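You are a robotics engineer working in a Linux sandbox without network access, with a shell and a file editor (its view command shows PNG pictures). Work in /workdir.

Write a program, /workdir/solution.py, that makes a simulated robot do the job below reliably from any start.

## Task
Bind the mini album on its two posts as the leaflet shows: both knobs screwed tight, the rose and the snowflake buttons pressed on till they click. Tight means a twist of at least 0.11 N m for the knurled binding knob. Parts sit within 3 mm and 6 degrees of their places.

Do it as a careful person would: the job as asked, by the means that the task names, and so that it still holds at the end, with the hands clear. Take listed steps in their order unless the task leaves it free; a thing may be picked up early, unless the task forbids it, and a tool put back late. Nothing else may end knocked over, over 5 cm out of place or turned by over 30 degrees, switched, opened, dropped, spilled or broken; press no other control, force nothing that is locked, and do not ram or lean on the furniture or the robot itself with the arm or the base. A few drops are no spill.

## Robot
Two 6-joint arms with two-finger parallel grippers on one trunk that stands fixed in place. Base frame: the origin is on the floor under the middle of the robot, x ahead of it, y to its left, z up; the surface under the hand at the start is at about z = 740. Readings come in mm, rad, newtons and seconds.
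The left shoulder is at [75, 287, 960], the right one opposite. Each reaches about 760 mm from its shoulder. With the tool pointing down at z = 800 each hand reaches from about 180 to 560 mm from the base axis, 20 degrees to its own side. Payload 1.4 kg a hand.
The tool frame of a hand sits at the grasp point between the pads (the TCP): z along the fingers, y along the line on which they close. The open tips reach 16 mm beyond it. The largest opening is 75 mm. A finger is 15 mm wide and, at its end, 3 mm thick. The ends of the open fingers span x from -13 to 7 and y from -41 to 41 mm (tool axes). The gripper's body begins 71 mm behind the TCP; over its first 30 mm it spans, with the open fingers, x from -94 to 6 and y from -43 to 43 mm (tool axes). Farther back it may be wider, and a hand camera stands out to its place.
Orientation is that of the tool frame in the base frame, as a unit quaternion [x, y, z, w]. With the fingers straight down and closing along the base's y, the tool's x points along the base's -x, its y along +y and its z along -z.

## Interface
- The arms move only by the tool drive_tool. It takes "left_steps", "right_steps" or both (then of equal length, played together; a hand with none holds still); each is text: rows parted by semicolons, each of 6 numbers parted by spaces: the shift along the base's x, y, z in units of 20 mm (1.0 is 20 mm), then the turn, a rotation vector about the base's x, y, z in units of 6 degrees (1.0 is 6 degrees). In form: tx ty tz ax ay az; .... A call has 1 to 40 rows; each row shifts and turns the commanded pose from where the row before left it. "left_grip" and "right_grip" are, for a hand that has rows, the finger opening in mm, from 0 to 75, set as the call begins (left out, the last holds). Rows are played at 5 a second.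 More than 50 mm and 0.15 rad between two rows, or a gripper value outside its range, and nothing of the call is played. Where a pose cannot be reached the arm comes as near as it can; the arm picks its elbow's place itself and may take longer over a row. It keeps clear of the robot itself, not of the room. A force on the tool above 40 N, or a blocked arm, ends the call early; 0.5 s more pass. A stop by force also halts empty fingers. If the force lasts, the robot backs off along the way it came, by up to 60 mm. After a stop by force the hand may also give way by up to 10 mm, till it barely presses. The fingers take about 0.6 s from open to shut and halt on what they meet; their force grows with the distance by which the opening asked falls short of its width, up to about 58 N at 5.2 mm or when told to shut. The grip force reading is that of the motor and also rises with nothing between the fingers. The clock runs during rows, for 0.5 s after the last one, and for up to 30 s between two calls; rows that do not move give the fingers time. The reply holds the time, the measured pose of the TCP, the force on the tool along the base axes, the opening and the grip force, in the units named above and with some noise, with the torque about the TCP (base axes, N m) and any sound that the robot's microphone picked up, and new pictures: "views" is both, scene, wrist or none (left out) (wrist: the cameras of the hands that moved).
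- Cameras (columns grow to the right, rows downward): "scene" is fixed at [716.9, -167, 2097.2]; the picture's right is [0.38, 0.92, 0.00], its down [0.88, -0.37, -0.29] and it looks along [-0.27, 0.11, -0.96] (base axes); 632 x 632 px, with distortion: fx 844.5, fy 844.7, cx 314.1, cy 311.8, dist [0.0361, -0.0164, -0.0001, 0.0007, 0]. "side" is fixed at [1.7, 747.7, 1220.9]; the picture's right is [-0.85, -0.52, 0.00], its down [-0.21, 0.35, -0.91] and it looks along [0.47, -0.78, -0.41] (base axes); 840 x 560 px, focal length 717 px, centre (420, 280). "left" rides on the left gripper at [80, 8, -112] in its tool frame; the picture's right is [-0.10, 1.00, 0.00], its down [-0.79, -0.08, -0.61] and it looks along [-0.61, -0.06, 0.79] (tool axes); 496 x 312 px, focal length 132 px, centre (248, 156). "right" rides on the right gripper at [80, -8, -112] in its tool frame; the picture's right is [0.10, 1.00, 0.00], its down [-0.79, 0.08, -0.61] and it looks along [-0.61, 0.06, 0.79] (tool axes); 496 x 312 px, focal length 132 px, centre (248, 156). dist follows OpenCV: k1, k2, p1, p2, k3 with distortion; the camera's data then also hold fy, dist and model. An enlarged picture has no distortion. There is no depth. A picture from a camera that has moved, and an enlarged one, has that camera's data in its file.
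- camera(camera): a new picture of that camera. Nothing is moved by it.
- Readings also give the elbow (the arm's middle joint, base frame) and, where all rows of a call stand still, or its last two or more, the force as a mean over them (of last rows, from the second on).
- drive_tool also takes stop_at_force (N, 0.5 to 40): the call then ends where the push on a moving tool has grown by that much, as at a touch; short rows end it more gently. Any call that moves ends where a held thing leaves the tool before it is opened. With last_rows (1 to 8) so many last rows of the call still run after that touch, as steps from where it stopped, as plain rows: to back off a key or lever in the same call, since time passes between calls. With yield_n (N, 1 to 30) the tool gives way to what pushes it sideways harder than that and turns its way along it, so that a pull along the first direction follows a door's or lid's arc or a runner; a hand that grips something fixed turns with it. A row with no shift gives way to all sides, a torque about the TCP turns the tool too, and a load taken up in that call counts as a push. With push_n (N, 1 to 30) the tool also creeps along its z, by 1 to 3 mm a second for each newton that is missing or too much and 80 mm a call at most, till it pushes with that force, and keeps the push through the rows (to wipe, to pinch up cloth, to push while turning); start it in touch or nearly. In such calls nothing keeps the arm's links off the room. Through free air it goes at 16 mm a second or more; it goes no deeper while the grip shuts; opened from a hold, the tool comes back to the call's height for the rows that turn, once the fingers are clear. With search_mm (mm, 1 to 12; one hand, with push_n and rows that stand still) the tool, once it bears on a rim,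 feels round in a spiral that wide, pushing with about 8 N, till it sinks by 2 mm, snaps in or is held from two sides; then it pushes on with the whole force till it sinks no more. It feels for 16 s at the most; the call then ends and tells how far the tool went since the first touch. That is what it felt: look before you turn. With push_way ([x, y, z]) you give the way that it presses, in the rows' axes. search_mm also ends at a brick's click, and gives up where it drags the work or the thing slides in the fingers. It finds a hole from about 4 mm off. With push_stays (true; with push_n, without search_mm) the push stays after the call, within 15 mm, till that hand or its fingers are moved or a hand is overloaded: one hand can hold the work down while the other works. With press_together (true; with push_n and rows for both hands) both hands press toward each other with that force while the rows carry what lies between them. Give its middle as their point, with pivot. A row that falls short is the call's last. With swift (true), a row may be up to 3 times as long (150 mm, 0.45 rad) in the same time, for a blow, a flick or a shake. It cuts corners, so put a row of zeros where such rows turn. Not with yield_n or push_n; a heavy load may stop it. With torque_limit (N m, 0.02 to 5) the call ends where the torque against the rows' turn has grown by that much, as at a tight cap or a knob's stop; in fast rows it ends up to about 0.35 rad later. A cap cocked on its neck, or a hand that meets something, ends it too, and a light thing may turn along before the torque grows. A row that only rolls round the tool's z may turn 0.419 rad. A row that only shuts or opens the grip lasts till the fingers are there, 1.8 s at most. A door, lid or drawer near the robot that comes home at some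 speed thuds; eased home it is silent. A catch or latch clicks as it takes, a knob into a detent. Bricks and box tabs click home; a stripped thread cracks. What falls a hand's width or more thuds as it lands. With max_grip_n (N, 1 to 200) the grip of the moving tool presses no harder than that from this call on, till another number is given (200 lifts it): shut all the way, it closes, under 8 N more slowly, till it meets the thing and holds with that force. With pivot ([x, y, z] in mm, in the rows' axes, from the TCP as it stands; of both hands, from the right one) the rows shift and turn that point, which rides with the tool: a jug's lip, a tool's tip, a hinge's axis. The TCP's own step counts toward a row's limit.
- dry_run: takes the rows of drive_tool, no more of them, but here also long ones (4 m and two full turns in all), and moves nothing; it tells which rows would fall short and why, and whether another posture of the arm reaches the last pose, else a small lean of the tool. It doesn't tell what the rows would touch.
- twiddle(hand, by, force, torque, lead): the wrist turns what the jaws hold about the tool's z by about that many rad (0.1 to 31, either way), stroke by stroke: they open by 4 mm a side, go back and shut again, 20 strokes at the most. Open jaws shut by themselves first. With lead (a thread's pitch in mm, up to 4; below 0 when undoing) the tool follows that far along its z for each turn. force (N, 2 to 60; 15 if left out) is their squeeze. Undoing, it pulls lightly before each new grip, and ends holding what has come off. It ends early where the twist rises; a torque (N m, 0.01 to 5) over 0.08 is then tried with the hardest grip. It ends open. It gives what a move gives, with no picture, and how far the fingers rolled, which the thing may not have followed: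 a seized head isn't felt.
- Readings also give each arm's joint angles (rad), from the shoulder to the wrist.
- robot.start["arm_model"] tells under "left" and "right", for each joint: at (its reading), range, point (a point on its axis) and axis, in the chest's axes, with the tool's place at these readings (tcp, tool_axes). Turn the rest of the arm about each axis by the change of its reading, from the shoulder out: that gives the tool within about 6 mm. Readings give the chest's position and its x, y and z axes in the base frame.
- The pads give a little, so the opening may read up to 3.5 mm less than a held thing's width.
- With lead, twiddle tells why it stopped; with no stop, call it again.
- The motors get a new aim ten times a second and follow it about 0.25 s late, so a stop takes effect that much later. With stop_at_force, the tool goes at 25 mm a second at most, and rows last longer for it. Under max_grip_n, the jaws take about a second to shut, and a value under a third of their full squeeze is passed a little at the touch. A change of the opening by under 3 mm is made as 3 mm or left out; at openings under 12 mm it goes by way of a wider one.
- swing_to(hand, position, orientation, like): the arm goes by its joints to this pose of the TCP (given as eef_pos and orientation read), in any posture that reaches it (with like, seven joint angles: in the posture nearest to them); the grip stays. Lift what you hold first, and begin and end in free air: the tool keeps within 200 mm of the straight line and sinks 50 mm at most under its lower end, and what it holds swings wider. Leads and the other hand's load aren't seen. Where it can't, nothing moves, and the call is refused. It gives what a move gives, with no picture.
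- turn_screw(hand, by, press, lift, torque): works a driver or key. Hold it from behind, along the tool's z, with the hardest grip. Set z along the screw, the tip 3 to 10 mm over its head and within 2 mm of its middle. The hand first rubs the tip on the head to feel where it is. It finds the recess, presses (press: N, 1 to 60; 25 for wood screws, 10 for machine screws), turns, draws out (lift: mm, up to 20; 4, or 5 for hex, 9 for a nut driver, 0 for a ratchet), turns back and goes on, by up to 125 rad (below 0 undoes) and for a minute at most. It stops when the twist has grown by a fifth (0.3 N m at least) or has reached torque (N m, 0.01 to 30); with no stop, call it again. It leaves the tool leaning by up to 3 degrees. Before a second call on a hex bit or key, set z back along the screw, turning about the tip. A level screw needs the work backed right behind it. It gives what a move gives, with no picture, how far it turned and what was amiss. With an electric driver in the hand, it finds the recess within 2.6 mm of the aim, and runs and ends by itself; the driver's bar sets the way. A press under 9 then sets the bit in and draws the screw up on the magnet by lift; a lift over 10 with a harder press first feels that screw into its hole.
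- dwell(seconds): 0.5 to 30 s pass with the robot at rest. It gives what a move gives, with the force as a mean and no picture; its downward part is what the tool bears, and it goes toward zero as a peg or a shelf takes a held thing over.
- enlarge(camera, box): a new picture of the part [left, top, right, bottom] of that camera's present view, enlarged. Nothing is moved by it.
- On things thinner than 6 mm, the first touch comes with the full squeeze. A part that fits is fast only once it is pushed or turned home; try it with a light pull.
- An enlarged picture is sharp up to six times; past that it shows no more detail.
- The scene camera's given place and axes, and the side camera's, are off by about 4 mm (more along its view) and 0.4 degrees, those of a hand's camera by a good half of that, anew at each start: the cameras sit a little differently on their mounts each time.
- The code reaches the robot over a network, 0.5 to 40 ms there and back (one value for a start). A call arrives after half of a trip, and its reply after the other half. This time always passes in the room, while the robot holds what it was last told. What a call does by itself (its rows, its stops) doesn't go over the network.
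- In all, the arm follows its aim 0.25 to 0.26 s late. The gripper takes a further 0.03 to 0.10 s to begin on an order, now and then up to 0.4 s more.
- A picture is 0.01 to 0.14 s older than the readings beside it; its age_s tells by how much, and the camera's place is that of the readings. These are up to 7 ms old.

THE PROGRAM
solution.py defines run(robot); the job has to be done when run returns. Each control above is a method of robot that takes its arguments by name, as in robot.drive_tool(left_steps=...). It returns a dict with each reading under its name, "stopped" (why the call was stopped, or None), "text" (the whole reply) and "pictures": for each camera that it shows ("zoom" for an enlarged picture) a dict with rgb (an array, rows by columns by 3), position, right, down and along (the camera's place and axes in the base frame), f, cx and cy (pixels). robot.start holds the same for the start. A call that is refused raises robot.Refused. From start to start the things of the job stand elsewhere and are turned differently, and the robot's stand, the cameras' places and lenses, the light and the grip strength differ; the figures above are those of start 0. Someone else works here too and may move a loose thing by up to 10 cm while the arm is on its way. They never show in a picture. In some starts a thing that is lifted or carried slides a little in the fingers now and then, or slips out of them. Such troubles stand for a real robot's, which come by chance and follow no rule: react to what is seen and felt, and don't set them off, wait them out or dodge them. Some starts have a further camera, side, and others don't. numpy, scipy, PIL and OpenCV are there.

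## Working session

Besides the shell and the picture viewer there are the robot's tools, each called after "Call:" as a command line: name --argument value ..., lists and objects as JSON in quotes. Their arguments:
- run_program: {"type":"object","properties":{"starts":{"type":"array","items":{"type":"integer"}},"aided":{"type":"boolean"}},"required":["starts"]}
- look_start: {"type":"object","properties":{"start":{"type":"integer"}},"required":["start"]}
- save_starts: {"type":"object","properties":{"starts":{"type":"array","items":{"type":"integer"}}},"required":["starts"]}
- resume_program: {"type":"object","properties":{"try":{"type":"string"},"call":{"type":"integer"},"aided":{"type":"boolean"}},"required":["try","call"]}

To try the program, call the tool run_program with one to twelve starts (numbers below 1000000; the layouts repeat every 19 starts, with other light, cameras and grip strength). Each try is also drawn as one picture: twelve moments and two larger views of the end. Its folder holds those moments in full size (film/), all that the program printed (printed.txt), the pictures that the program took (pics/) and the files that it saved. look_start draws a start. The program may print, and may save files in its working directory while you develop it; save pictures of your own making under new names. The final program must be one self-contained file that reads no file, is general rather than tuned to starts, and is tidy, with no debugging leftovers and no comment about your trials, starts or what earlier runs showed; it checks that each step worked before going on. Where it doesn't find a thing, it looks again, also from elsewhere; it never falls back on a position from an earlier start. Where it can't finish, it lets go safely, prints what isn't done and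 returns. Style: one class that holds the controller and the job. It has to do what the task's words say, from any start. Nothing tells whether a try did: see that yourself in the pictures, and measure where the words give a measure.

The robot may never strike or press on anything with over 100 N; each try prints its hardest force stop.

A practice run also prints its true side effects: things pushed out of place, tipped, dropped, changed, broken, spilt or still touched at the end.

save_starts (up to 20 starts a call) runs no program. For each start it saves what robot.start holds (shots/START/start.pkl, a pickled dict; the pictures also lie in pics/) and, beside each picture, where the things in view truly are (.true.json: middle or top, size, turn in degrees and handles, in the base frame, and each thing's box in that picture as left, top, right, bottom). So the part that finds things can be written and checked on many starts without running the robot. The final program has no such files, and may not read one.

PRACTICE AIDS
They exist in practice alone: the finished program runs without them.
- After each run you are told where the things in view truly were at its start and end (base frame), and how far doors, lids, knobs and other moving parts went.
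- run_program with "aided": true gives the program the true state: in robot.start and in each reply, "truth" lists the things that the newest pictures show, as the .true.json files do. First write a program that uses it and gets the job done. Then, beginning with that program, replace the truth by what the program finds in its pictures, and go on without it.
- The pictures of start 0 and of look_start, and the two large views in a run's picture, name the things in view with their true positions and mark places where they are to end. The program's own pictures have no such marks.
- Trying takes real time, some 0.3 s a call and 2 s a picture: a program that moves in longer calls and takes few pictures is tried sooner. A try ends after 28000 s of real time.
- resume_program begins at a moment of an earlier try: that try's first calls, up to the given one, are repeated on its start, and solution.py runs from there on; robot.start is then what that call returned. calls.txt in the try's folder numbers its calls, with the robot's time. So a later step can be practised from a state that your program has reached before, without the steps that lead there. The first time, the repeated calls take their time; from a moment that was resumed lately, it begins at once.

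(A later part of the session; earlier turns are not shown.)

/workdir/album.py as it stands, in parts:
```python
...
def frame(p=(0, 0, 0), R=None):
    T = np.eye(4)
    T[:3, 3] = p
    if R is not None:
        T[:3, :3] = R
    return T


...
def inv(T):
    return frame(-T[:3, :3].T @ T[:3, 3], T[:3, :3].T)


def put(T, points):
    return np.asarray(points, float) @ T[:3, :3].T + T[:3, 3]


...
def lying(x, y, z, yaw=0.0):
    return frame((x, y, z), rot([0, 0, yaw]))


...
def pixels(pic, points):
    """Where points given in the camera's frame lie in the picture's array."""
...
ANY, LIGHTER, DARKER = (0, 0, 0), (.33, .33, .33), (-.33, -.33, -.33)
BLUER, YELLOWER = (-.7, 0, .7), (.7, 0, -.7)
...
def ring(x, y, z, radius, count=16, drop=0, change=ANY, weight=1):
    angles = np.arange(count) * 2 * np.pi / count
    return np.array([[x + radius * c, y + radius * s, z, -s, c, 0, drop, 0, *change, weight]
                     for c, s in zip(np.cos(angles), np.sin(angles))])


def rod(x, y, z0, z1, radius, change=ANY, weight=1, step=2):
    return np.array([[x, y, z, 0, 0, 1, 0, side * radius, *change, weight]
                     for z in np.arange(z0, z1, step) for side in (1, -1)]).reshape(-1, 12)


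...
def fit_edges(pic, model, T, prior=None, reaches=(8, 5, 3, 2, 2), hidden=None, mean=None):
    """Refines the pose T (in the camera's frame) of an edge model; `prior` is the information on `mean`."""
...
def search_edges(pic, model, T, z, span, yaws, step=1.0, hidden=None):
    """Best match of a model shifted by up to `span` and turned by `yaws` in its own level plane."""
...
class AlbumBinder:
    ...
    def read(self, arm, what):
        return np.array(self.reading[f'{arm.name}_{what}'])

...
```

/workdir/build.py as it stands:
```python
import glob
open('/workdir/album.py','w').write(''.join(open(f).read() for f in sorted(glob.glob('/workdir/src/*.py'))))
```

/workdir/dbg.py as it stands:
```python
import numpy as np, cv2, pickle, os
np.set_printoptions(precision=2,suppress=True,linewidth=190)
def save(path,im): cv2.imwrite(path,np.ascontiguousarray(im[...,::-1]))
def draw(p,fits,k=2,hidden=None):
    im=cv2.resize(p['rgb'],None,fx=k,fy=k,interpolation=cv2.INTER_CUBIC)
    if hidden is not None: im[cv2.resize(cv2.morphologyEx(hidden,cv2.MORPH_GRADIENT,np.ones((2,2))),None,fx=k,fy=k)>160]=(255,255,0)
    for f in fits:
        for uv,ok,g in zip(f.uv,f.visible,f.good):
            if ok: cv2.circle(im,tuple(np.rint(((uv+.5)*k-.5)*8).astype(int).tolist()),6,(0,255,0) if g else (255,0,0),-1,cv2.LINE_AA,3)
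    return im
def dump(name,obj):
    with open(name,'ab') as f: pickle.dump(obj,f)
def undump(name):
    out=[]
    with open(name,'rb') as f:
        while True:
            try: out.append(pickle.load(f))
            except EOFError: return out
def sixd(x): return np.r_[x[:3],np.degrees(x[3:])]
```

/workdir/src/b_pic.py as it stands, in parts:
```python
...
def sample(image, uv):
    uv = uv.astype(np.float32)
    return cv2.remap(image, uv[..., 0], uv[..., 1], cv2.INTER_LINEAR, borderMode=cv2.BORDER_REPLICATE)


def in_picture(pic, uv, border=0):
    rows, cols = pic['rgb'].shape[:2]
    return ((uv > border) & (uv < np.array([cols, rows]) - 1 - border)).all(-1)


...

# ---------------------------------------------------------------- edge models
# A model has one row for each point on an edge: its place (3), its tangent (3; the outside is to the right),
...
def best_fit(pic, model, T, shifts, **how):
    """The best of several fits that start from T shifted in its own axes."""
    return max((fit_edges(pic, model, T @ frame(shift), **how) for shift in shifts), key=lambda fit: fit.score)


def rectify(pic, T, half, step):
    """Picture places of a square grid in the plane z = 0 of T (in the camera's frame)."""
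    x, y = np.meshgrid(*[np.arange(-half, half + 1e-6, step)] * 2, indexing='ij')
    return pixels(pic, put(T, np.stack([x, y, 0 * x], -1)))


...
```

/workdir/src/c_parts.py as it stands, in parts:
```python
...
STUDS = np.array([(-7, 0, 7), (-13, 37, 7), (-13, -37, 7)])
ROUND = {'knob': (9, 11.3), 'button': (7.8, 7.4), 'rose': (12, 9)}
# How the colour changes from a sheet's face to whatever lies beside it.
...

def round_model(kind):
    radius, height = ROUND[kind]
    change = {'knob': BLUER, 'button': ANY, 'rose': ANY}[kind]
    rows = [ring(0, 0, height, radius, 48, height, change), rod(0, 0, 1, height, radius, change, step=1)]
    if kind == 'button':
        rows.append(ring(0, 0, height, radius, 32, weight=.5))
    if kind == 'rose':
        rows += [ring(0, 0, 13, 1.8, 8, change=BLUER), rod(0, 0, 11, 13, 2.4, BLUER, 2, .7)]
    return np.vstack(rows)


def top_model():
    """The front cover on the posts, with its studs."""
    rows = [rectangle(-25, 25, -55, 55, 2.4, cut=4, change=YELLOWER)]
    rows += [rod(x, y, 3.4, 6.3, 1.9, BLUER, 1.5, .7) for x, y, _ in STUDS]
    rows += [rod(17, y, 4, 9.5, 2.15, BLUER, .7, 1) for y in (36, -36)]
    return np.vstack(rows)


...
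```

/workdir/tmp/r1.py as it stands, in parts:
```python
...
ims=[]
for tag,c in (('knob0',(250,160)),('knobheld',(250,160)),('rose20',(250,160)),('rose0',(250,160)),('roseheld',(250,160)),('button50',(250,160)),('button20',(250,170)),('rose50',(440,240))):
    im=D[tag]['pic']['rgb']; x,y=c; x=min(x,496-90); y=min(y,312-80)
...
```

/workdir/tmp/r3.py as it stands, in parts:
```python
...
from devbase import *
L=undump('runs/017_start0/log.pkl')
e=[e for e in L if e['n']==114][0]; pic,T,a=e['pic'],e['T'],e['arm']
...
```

View /workdir/tmp/m.jpg

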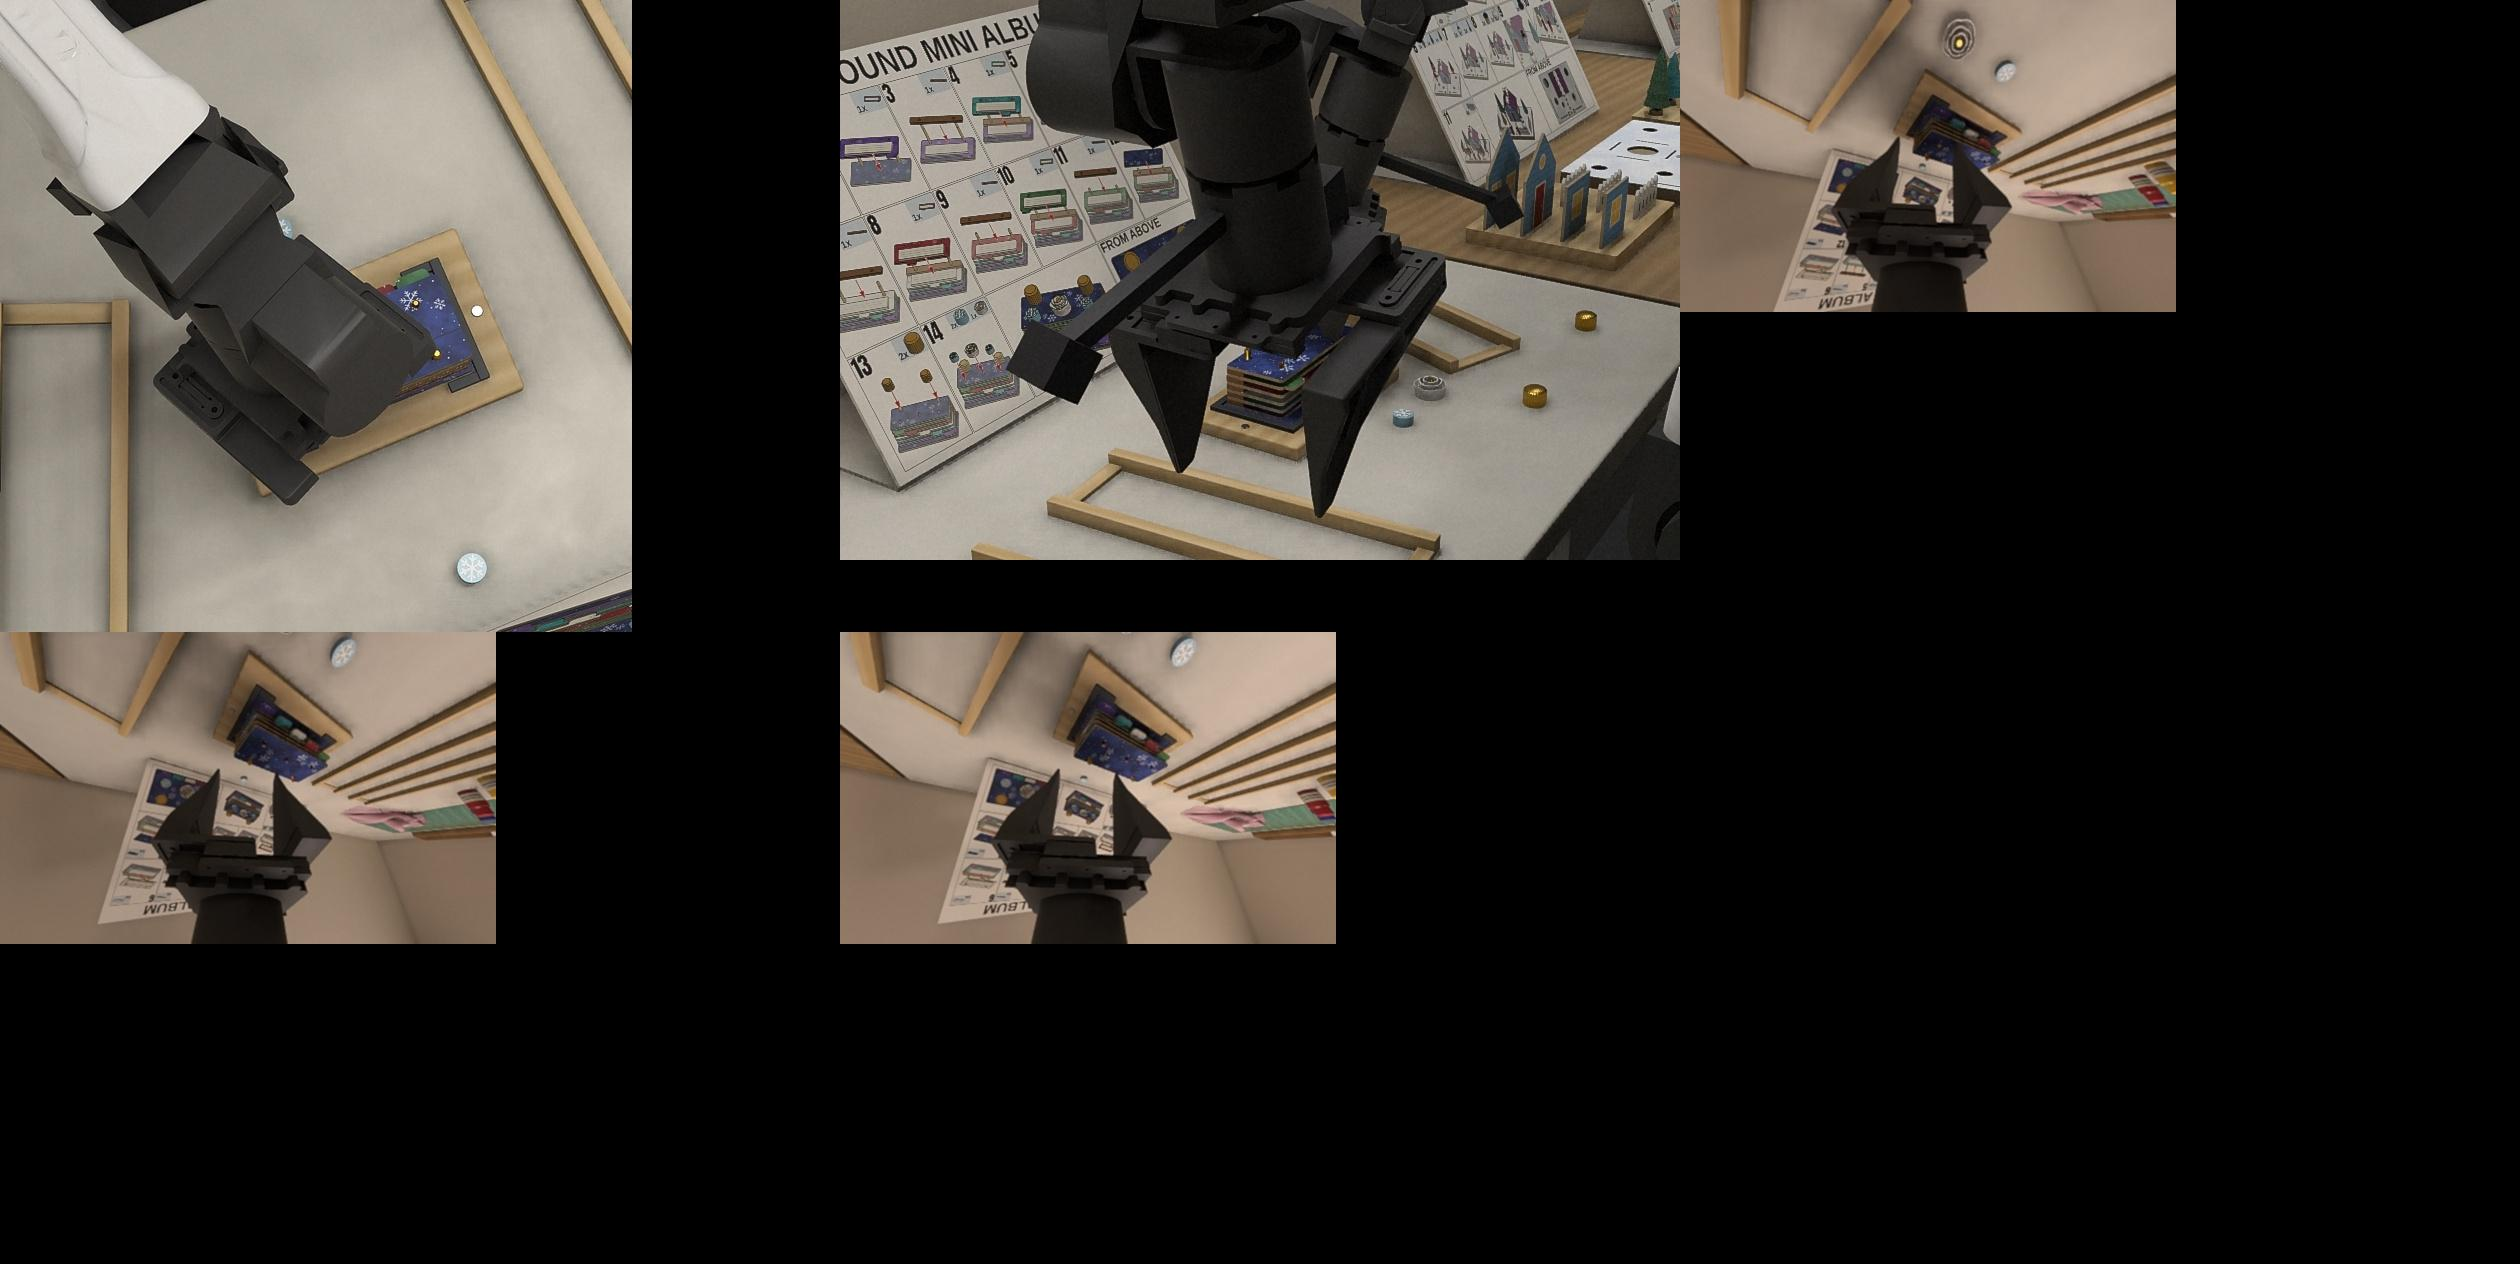

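```bash
cd /workdir
python - <<'E'
import re
p='/workdir/src/c_parts.py'; s=open(p).read()
a=s.index('def round_model'); b=s.index('def top_model')
s=s[:a]+'''def round_model(kind):
    radius, height = ROUND[kind]
    change = BLUER if kind == 'knob' else ANY
    rows = [ring(0, 0, height, radius, 48, height, change), rod(0, 0, .5, height, radius, change, step=1)]
    if kind == 'button':
        rows.append(ring(0, 0, height, radius, 48, weight=.5))
    if kind == 'rose':
        rows = [ring(0, 0, 0, radius, 48), ring(0, 0, 13.9, 1.6, 16, 9, BLUER, 1.5),
                *(rod(0, 0, z, z + 1, 1.6 + .5 * (13.9 - z), BLUER, 2) for z in (11.5, 12.2, 12.9))]
    return np.vstack(rows)


'''+s[b:]
s=s.replace("ROUND = {'knob': (9, 11.3), 'button': (7.8, 7.4), 'rose': (12, 9)}","ROUND = {'knob': (8.9, 11.3), 'button': (7.9, 7), 'rose': (12, 9)}")
open(p,'w').write(s)
E
python build.py; cat > tmp/r4.py <<'E'
import sys; sys.path.insert(0,'/workdir')
from devbase import *
L=undump('runs/017_start0/log.pkl'); D={}
for e in L: D.setdefault(e['tag'],e)
P={'knob':(327,-149),'rose':(405,-123),'button':(616,-42),'b2':(399,-69)}
ims=[]
for tag,kind,key in (('knob50','knob',0),('knob20','knob',0),('knob0','knob',0),('rose50','rose',0),('rose20','rose',0),('rose0','rose',0),('button20','button',0),('button0','button',0),('rose50','button','b2')):
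    e=D[tag]; pic=e['pic']; cam=e['tool']@e['arm'].mount; T=inv(cam)@lying(*P[key or kind],740); m=round_model(kind)
    sc,S=search_edges(pic,m,T,ROUND[kind][1]/2,12,[0],.5)
    f=fit_edges(pic,m,S,np.diag([1e-3,1e-3,float(sys.argv[1]),1e7,1e7,1e7]),reaches=(5,3,2,2))
    print(tag,kind,'%.2f'%sc,(inv(T)@S)[:3,3],'%.2f %d'%(f.share,f.score),(inv(T)@f.T)[:3,3],np.sqrt(np.diag(np.linalg.inv(f.info[:3,:3]))))
    im=draw(pic,[f],3); c=(pixels(pic,put(f.T,[(0,0,6)]))[0]*3).astype(int); im=np.pad(im,((300,300),(300,300),(0,0)))
    ims.append(np.clip(im[c[1]+100:c[1]+500,c[0]+70:c[0]+530]*1.3,0,255).astype(np.uint8))
save('tmp/m.jpg',np.vstack([np.hstack(ims[i:i+3]) for i in (0,3,6)]))
E
python tmp/r4.py .01
```

```text
knob50 knob 0.73 [3.  0.5 0. ] 0.99 18 [ 1.22 -0.24  1.69] [0.51 0.33 0.61]
knob20 knob 0.70 [2.5 1.  0. ] 0.97 19 [1.19 0.14 1.04] [0.47 0.32 0.44]
knob0 knob 0.54 [ 3.  1. -0.] 0.90 15 [ 0.45 -0.29  1.11] [0.51 0.34 0.39]
rose50 rose 0.48 [ 9.  3. -0.] 0.34 10 [8.71 3.35 0.43] [0.76 0.45 0.91]
rose20 rose 0.36 [12.  6.  0.] 0.36 8 [8.93 3.96 2.78] [0.91 0.53 0.8 ]
rose0 rose 0.17 [2. 0. 0.] 0.37 10 [ 3.63  1.05 -1.16] [0.63 0.4  0.47]
button20 button 0.33 [2.5 0.  0. ] 0.52 15 [ 2.08 -0.34 -0.1 ] [0.93 0.48 0.63]
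button0 button 0.45 [7.  2.5 0. ] 0.79 23 [5.93 1.78 0.47] [1.19 0.61 0.59]
rose50 button 0.44 [3.  0.5 0. ] 0.74 22 [ 1.48 -1.28  1.84] [0.77 0.88 0.92]
```

View /workdir/tmp/m.jpg

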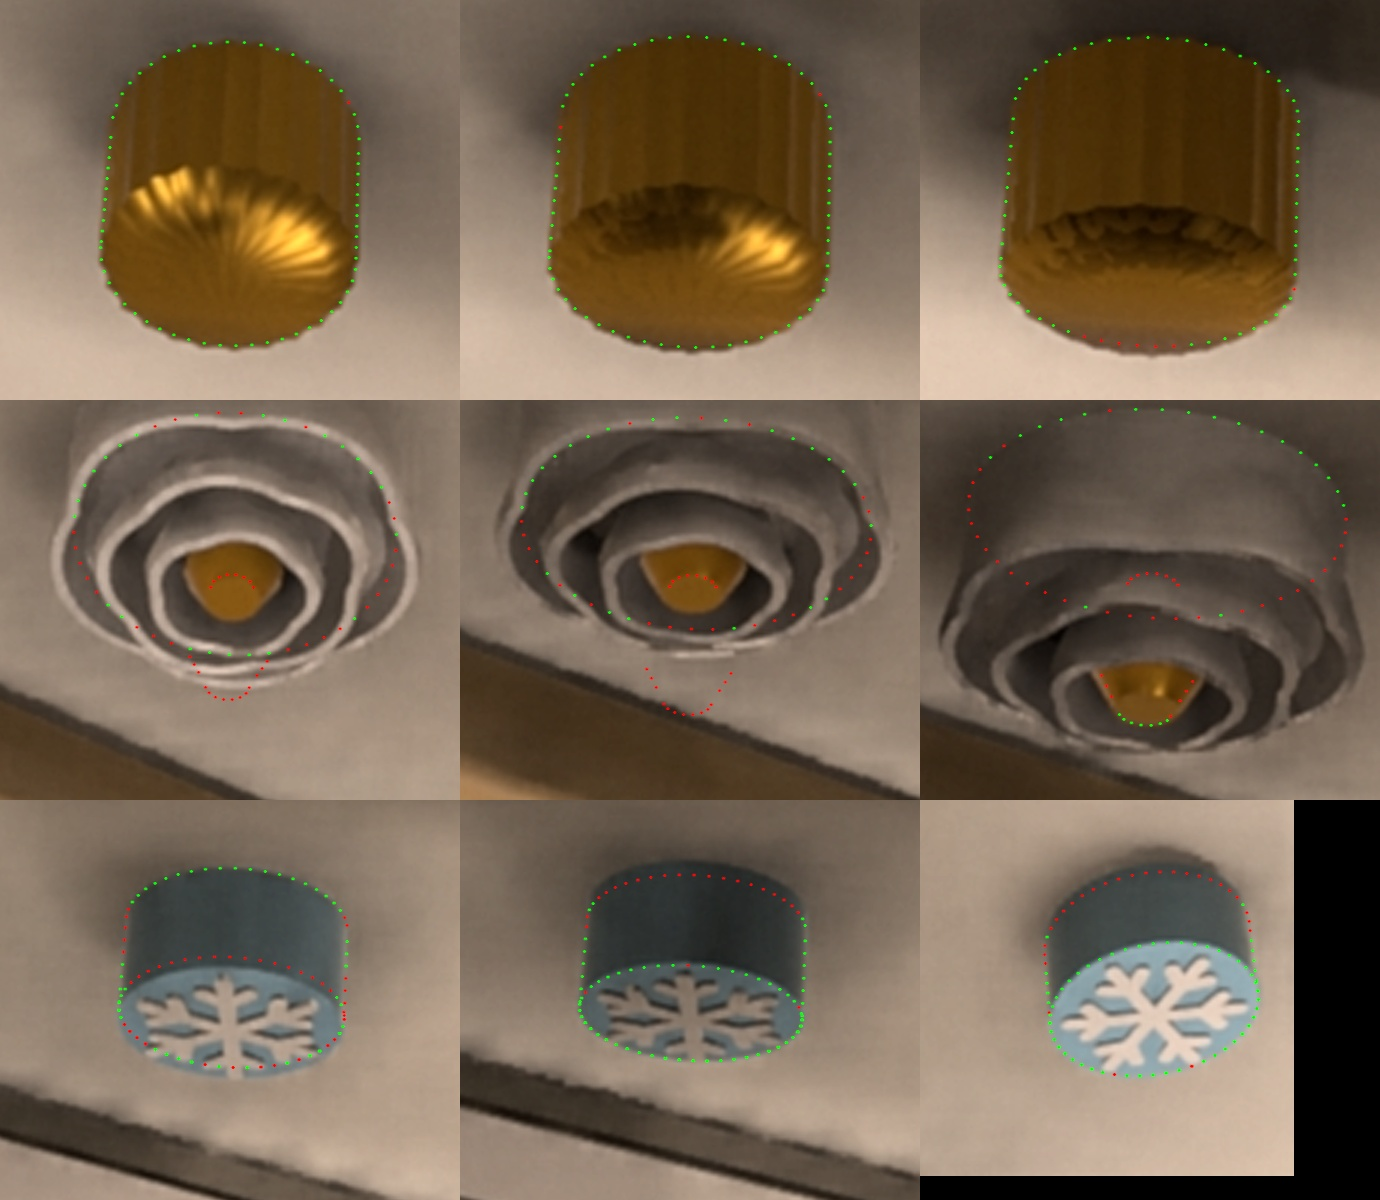

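```bash
cd /workdir; python - <<'E'
p='/workdir/src/c_parts.py'; s=open(p).read()
a=s.index('def round_model'); b=s.index('def top_model')
s=s[:a]+'''def round_model(kind):
    """The edges of a round part that a camera on its -x side sees."""
    radius, height = ROUND[kind]
    change = BLUER if kind == 'knob' else ANY
    foot = ring(0, 0, 0, radius, 64, change=change)
    rows = [foot[foot[:, 0] < -1]]
    if kind == 'rose':
        tip = ring(0, 0, 13.9, 1.6, 20, change=BLUER)
        rows += [tip[tip[:, 0] > 0], *(rod(0, 0, z, z + 1, 1.6 + .5 * (13.9 - z), BLUER) for z in (11.5, 12.2, 12.9))]
    else:
        top = ring(0, 0, height, radius, 48, change=change, weight=.3 if kind == 'knob' else 1)
        rows += [top[top[:, 0] > 0] if kind == 'knob' else top, rod(0, 0, .5, height, radius, change, step=1)]
    return np.vstack(rows)


'''+s[b:]
s=s.replace("ROUND = {'knob': (8.9, 11.3), 'button': (7.9, 7), 'rose': (12, 9)}","""ROUND = {'knob': (8.9, 11.3), 'button': (7.9, 8), 'rose': (12, 12)}
# The patch of colour that marks a round part: its radius, its height, and whether it is gold (1) or blue (-1).
PATCHES = {'knob': (9, 7, 1), 'button': (7.5, 5, -1), 'rose': (2.8, 12, 1)}""")
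open(p,'w').write(s)
p='/workdir/src/b_pic.py'; s=open(p).read()
s=s.replace('''# ---------------------------------------------------------------- edge models''','''def warmth(rgb):
    """High for gold, low for blue, whatever the brightness."""
    return np.log((rgb[..., 0] + np.float32(12)) / (rgb[..., 2] + np.float32(12)))


def patchiness(image, radius):
    """By how much a disc of this radius stands out from most of the ring around it."""
    inner = cv2.GaussianBlur(image, (0, 0), radius / 2.5)
    soft = cv2.GaussianBlur(image, (0, 0), radius / 5)
    around = [cv2.warpAffine(soft, np.array([[1, 0, x], [0, 1, y]]), image.shape[::-1], borderMode=cv2.BORDER_REPLICATE)
              for x, y in ring(0, 0, 0, 1.7 * radius, 12)[:, :2]]
    return inner - np.sort(around, axis=0)[9]


# ---------------------------------------------------------------- edge models''')
open(p,'w').write(s)
E
python build.py; cat > tmp/r4.py <<'E'
import sys; sys.path.insert(0,'/workdir')
from devbase import *
L=undump('runs/017_start0/log.pkl'); D={}
for e in L: D.setdefault(e['tag'],e)
P={'knob':(327,-149),'rose':(405,-123),'button':(616,-42),'b2':(399,-69)}
ims=[]
for tag,kind,key in (('knob50','knob',0),('knob20','knob',0),('knob0','knob',0),('rose50','rose',0),('rose20','rose',0),('rose0','rose',0),('button20','button',0),('button0','button',0),('rose50','button','b2')):
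    e=D[tag]; pic=e['pic']; cam=e['tool']@e['arm'].mount; d=np.array(P[key or kind])-cam[:2,3]; T=inv(cam)@lying(*P[key or kind],740,np.arctan2(d[1],d[0])); m=round_model(kind)
    r,h,sg=PATCHES[kind]; span=20
    pm=patchiness(sg*warmth(pic['rgb']),r*pic['f']/T[2,3]); uv=rectify(pic,T@frame((0,0,h)),span,.5)
    sc=sample(pm,uv)*in_picture(pic,uv); ij=np.unravel_index(sc.argmax(),sc.shape); S=T@frame((*(np.array(ij)*.5-span),0))
    f=best_fit(pic,m,S,[(x,0,0) for x in (-2,0,2)],prior=np.diag([1e-3,1e-3,float(sys.argv[1]),1e7,1e7,1e7]),reaches=(5,3,2,2))
    print(tag,kind,'%.2f'%sc.max(),(inv(T)@S)[:3,3],'%.2f %d'%(f.share,f.score),(inv(T)@f.T)[:3,3],np.sqrt(np.diag(np.linalg.inv(f.info[:3,:3]))))
    im=draw(pic,[f],3); c=(pixels(pic,put(f.T,[(0,0,6)]))[0]*3).astype(int); im=np.pad(im,((300,300),(300,300),(0,0)))
    ims.append(np.clip(im[c[1]+100:c[1]+500,c[0]+70:c[0]+530]*1.3,0,255).astype(np.uint8))
save('tmp/m.jpg',np.vstack([np.hstack(ims[i:i+3]) for i in (0,3,6)]))
E
python tmp/r4.py .01
```

```text
knob50 knob 1.10 [ 1.5 -1.   0. ] 0.97 17 [ 0.9  -0.85  1.75] [0.73 0.07 0.8 ]
knob20 knob 1.08 [-0.5 -0.5  0. ] 0.97 17 [ 0.76 -0.55  1.32] [0.7  0.06 0.61]
knob0 knob 1.05 [-3.5 -1.   0. ] 0.40 8 [-0.66 -0.53  0.41] [0.89 0.06 0.63]
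rose50 rose 1.16 [ 1.  -1.5 -0. ] 0.36 5 [ 2.25 -1.43 -0.52] [1.29 0.16 1.28]
rose20 rose 1.06 [ 2. -1.  0.] 0.43 6 [ 3.33 -1.11 -0.95] [1.04 0.18 0.78]
rose0 rose 0.92 [ 2.  -0.5  0. ] 0.66 10 [ 3.65 -0.87 -1.13] [0.76 0.14 0.5 ]
button20 button 0.28 [-4.  -0.5  0. ] 0.28 7 [-6.49 -0.6   1.17] [2.44 0.16 1.35]
button0 button 0.25 [-1.5 -1.   0. ] 0.39 10 [ 7.88 -1.18 -3.68] [1.56 0.08 0.74]
rose50 button 0.24 [-2.5 -2.5  0. ] 0.42 11 [-1.7  -2.31  1.08] [1.41 0.1  1.23]
```

View /workdir/tmp/m.jpg

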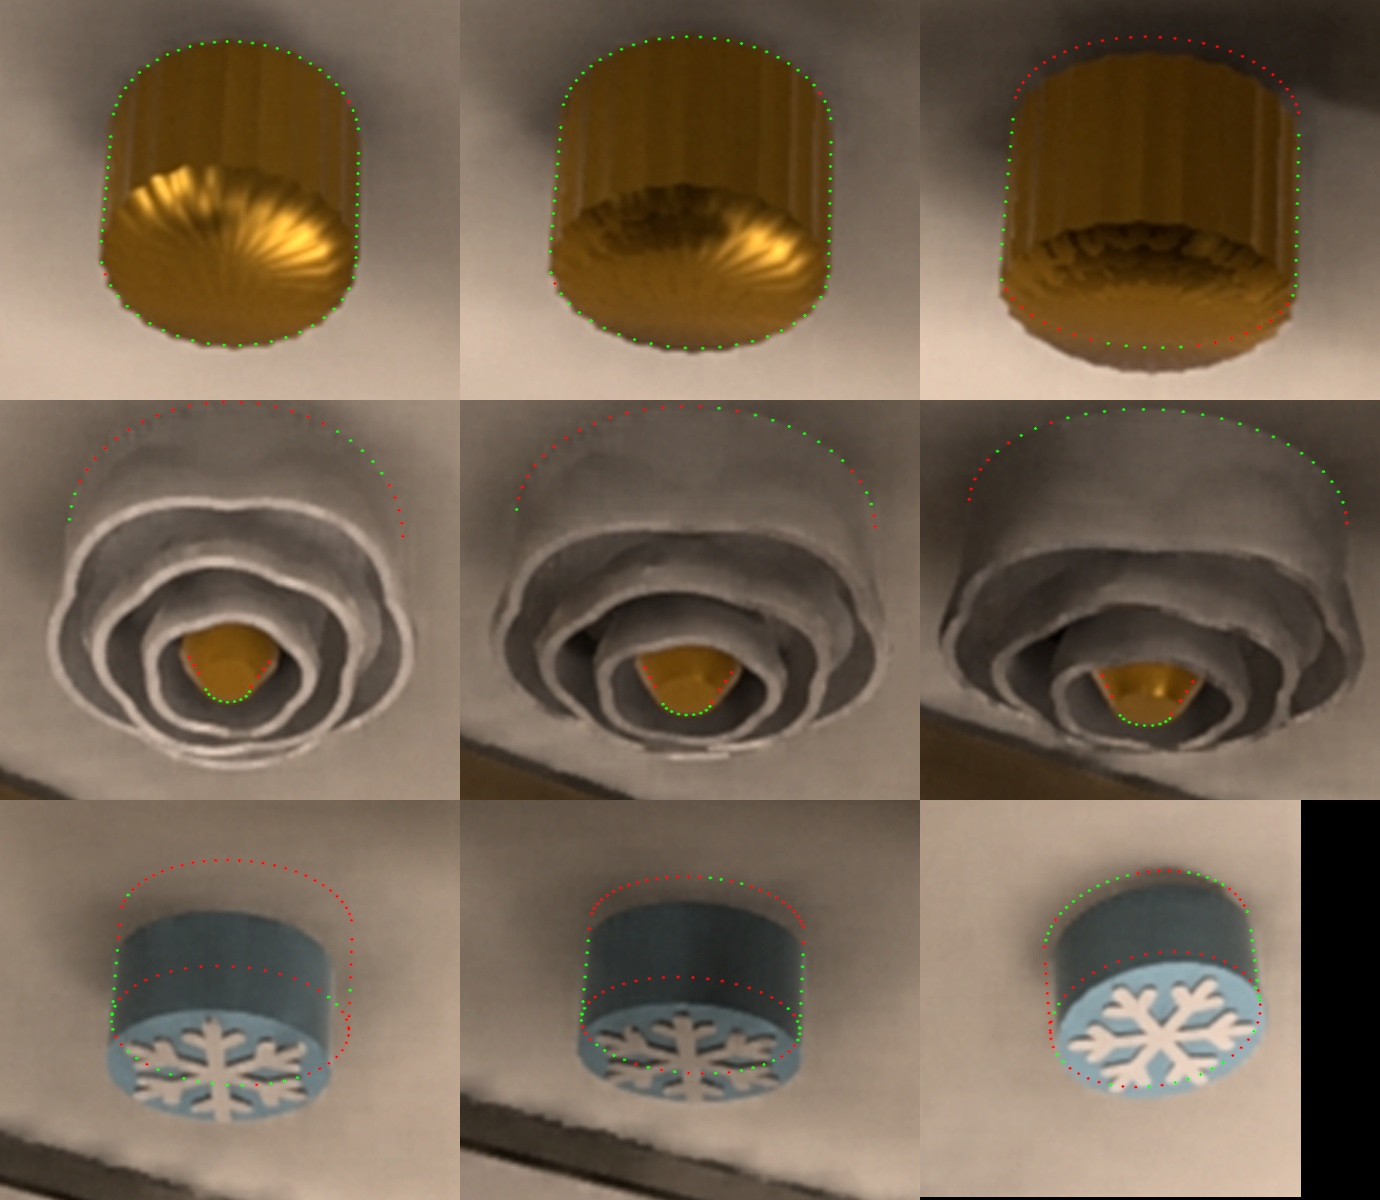

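```bash
cd /workdir; sed -i "s/PATCHES = .*/PATCHES = {'knob': (9, 5, 1), 'button': (7.5, 3, -1), 'rose': (2.8, 11.5, 1)}/; s/1.6 + .5 \* (13.9 - z)/1.75 + .55 * (13.9 - z)/" src/c_parts.py; python build.py; sed -i "s/for x in (-2,0,2)\]/for x in (-4,-2,0,2,4)]/; s/reaches=(5,3,2,2)/reaches=(8,5,3,2,2)/" tmp/r4.py; python tmp/r4.py .01;python tmp/r4.py .5
```

```text
knob50 knob 1.10 [ 3.5 -1.   0. ] 0.97 17 [ 0.89 -0.85  1.76] [0.73 0.07 0.8 ]
knob20 knob 1.08 [ 2.  -0.5  0. ] 0.97 17 [ 0.75 -0.55  1.33] [0.7  0.06 0.61]
knob0 knob 1.05 [-0.5 -1.   0. ] 0.91 15 [-0.03 -0.5   1.29] [0.76 0.06 0.54]
rose50 rose 1.16 [ 1.5 -1.5 -0. ] 0.38 6 [ 2.3  -1.39 -0.57] [1.31 0.14 1.3 ]
rose20 rose 1.06 [ 2.5 -1.   0. ] 0.43 7 [ 3.05 -1.25 -0.77] [1.02 0.12 0.78]
rose0 rose 0.92 [ 3.  -0.5  0. ] 0.74 10 [ 3.63 -0.88 -1.13] [0.76 0.13 0.5 ]
button20 button 0.28 [-0.5 -0.5  0. ] 0.86 29 [ 3.27 -1.29 -1.17] [0.88 0.07 0.53]
button0 button 0.25 [ 2. -1.  0.] 0.92 30 [ 5.41 -1.15 -0.32] [0.84 0.06 0.43]
rose50 button 0.24 [ 0.  -2.5  0. ] 0.94 29 [ 1.06 -1.93 -0.1 ] [1.02 0.07 0.9 ]
knob50 knob 1.10 [ 3.5 -1.   0. ] 0.95 15 [ 1.74 -0.83  0.82] [0.84 0.07 0.94]
knob20 knob 1.08 [ 2.  -0.5  0. ] 0.95 15 [ 1.34 -0.53  0.82] [0.73 0.07 0.63]
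knob0 knob 1.05 [-0.5 -1.   0. ] 0.88 15 [ 0.66 -0.48  0.79] [0.8  0.06 0.56]
rose50 rose 1.16 [ 1.5 -1.5 -0. ] 0.38 5 [ 1.91 -1.38 -0.18] [1.53 0.14 1.5 ]
rose20 rose 1.06 [ 2.5 -1.   0. ] 0.43 6 [ 2.72 -1.23 -0.5 ] [1.08 0.12 0.82]
rose0 rose 0.92 [ 3.  -0.5  0. ] 0.74 10 [ 3.25 -0.91 -0.88] [0.77 0.11 0.51]
button20 button 0.28 [-0.5 -0.5  0. ] 0.87 29 [ 2.79 -1.29 -0.87] [0.83 0.07 0.5 ]
button0 button 0.25 [ 2. -1.  0.] 0.92 30 [ 5.27 -1.15 -0.24] [0.82 0.06 0.42]
rose50 button 0.24 [ 0.  -2.5  0. ] 0.94 29 [ 1.01 -1.92 -0.06] [1.02 0.07 0.9 ]
```

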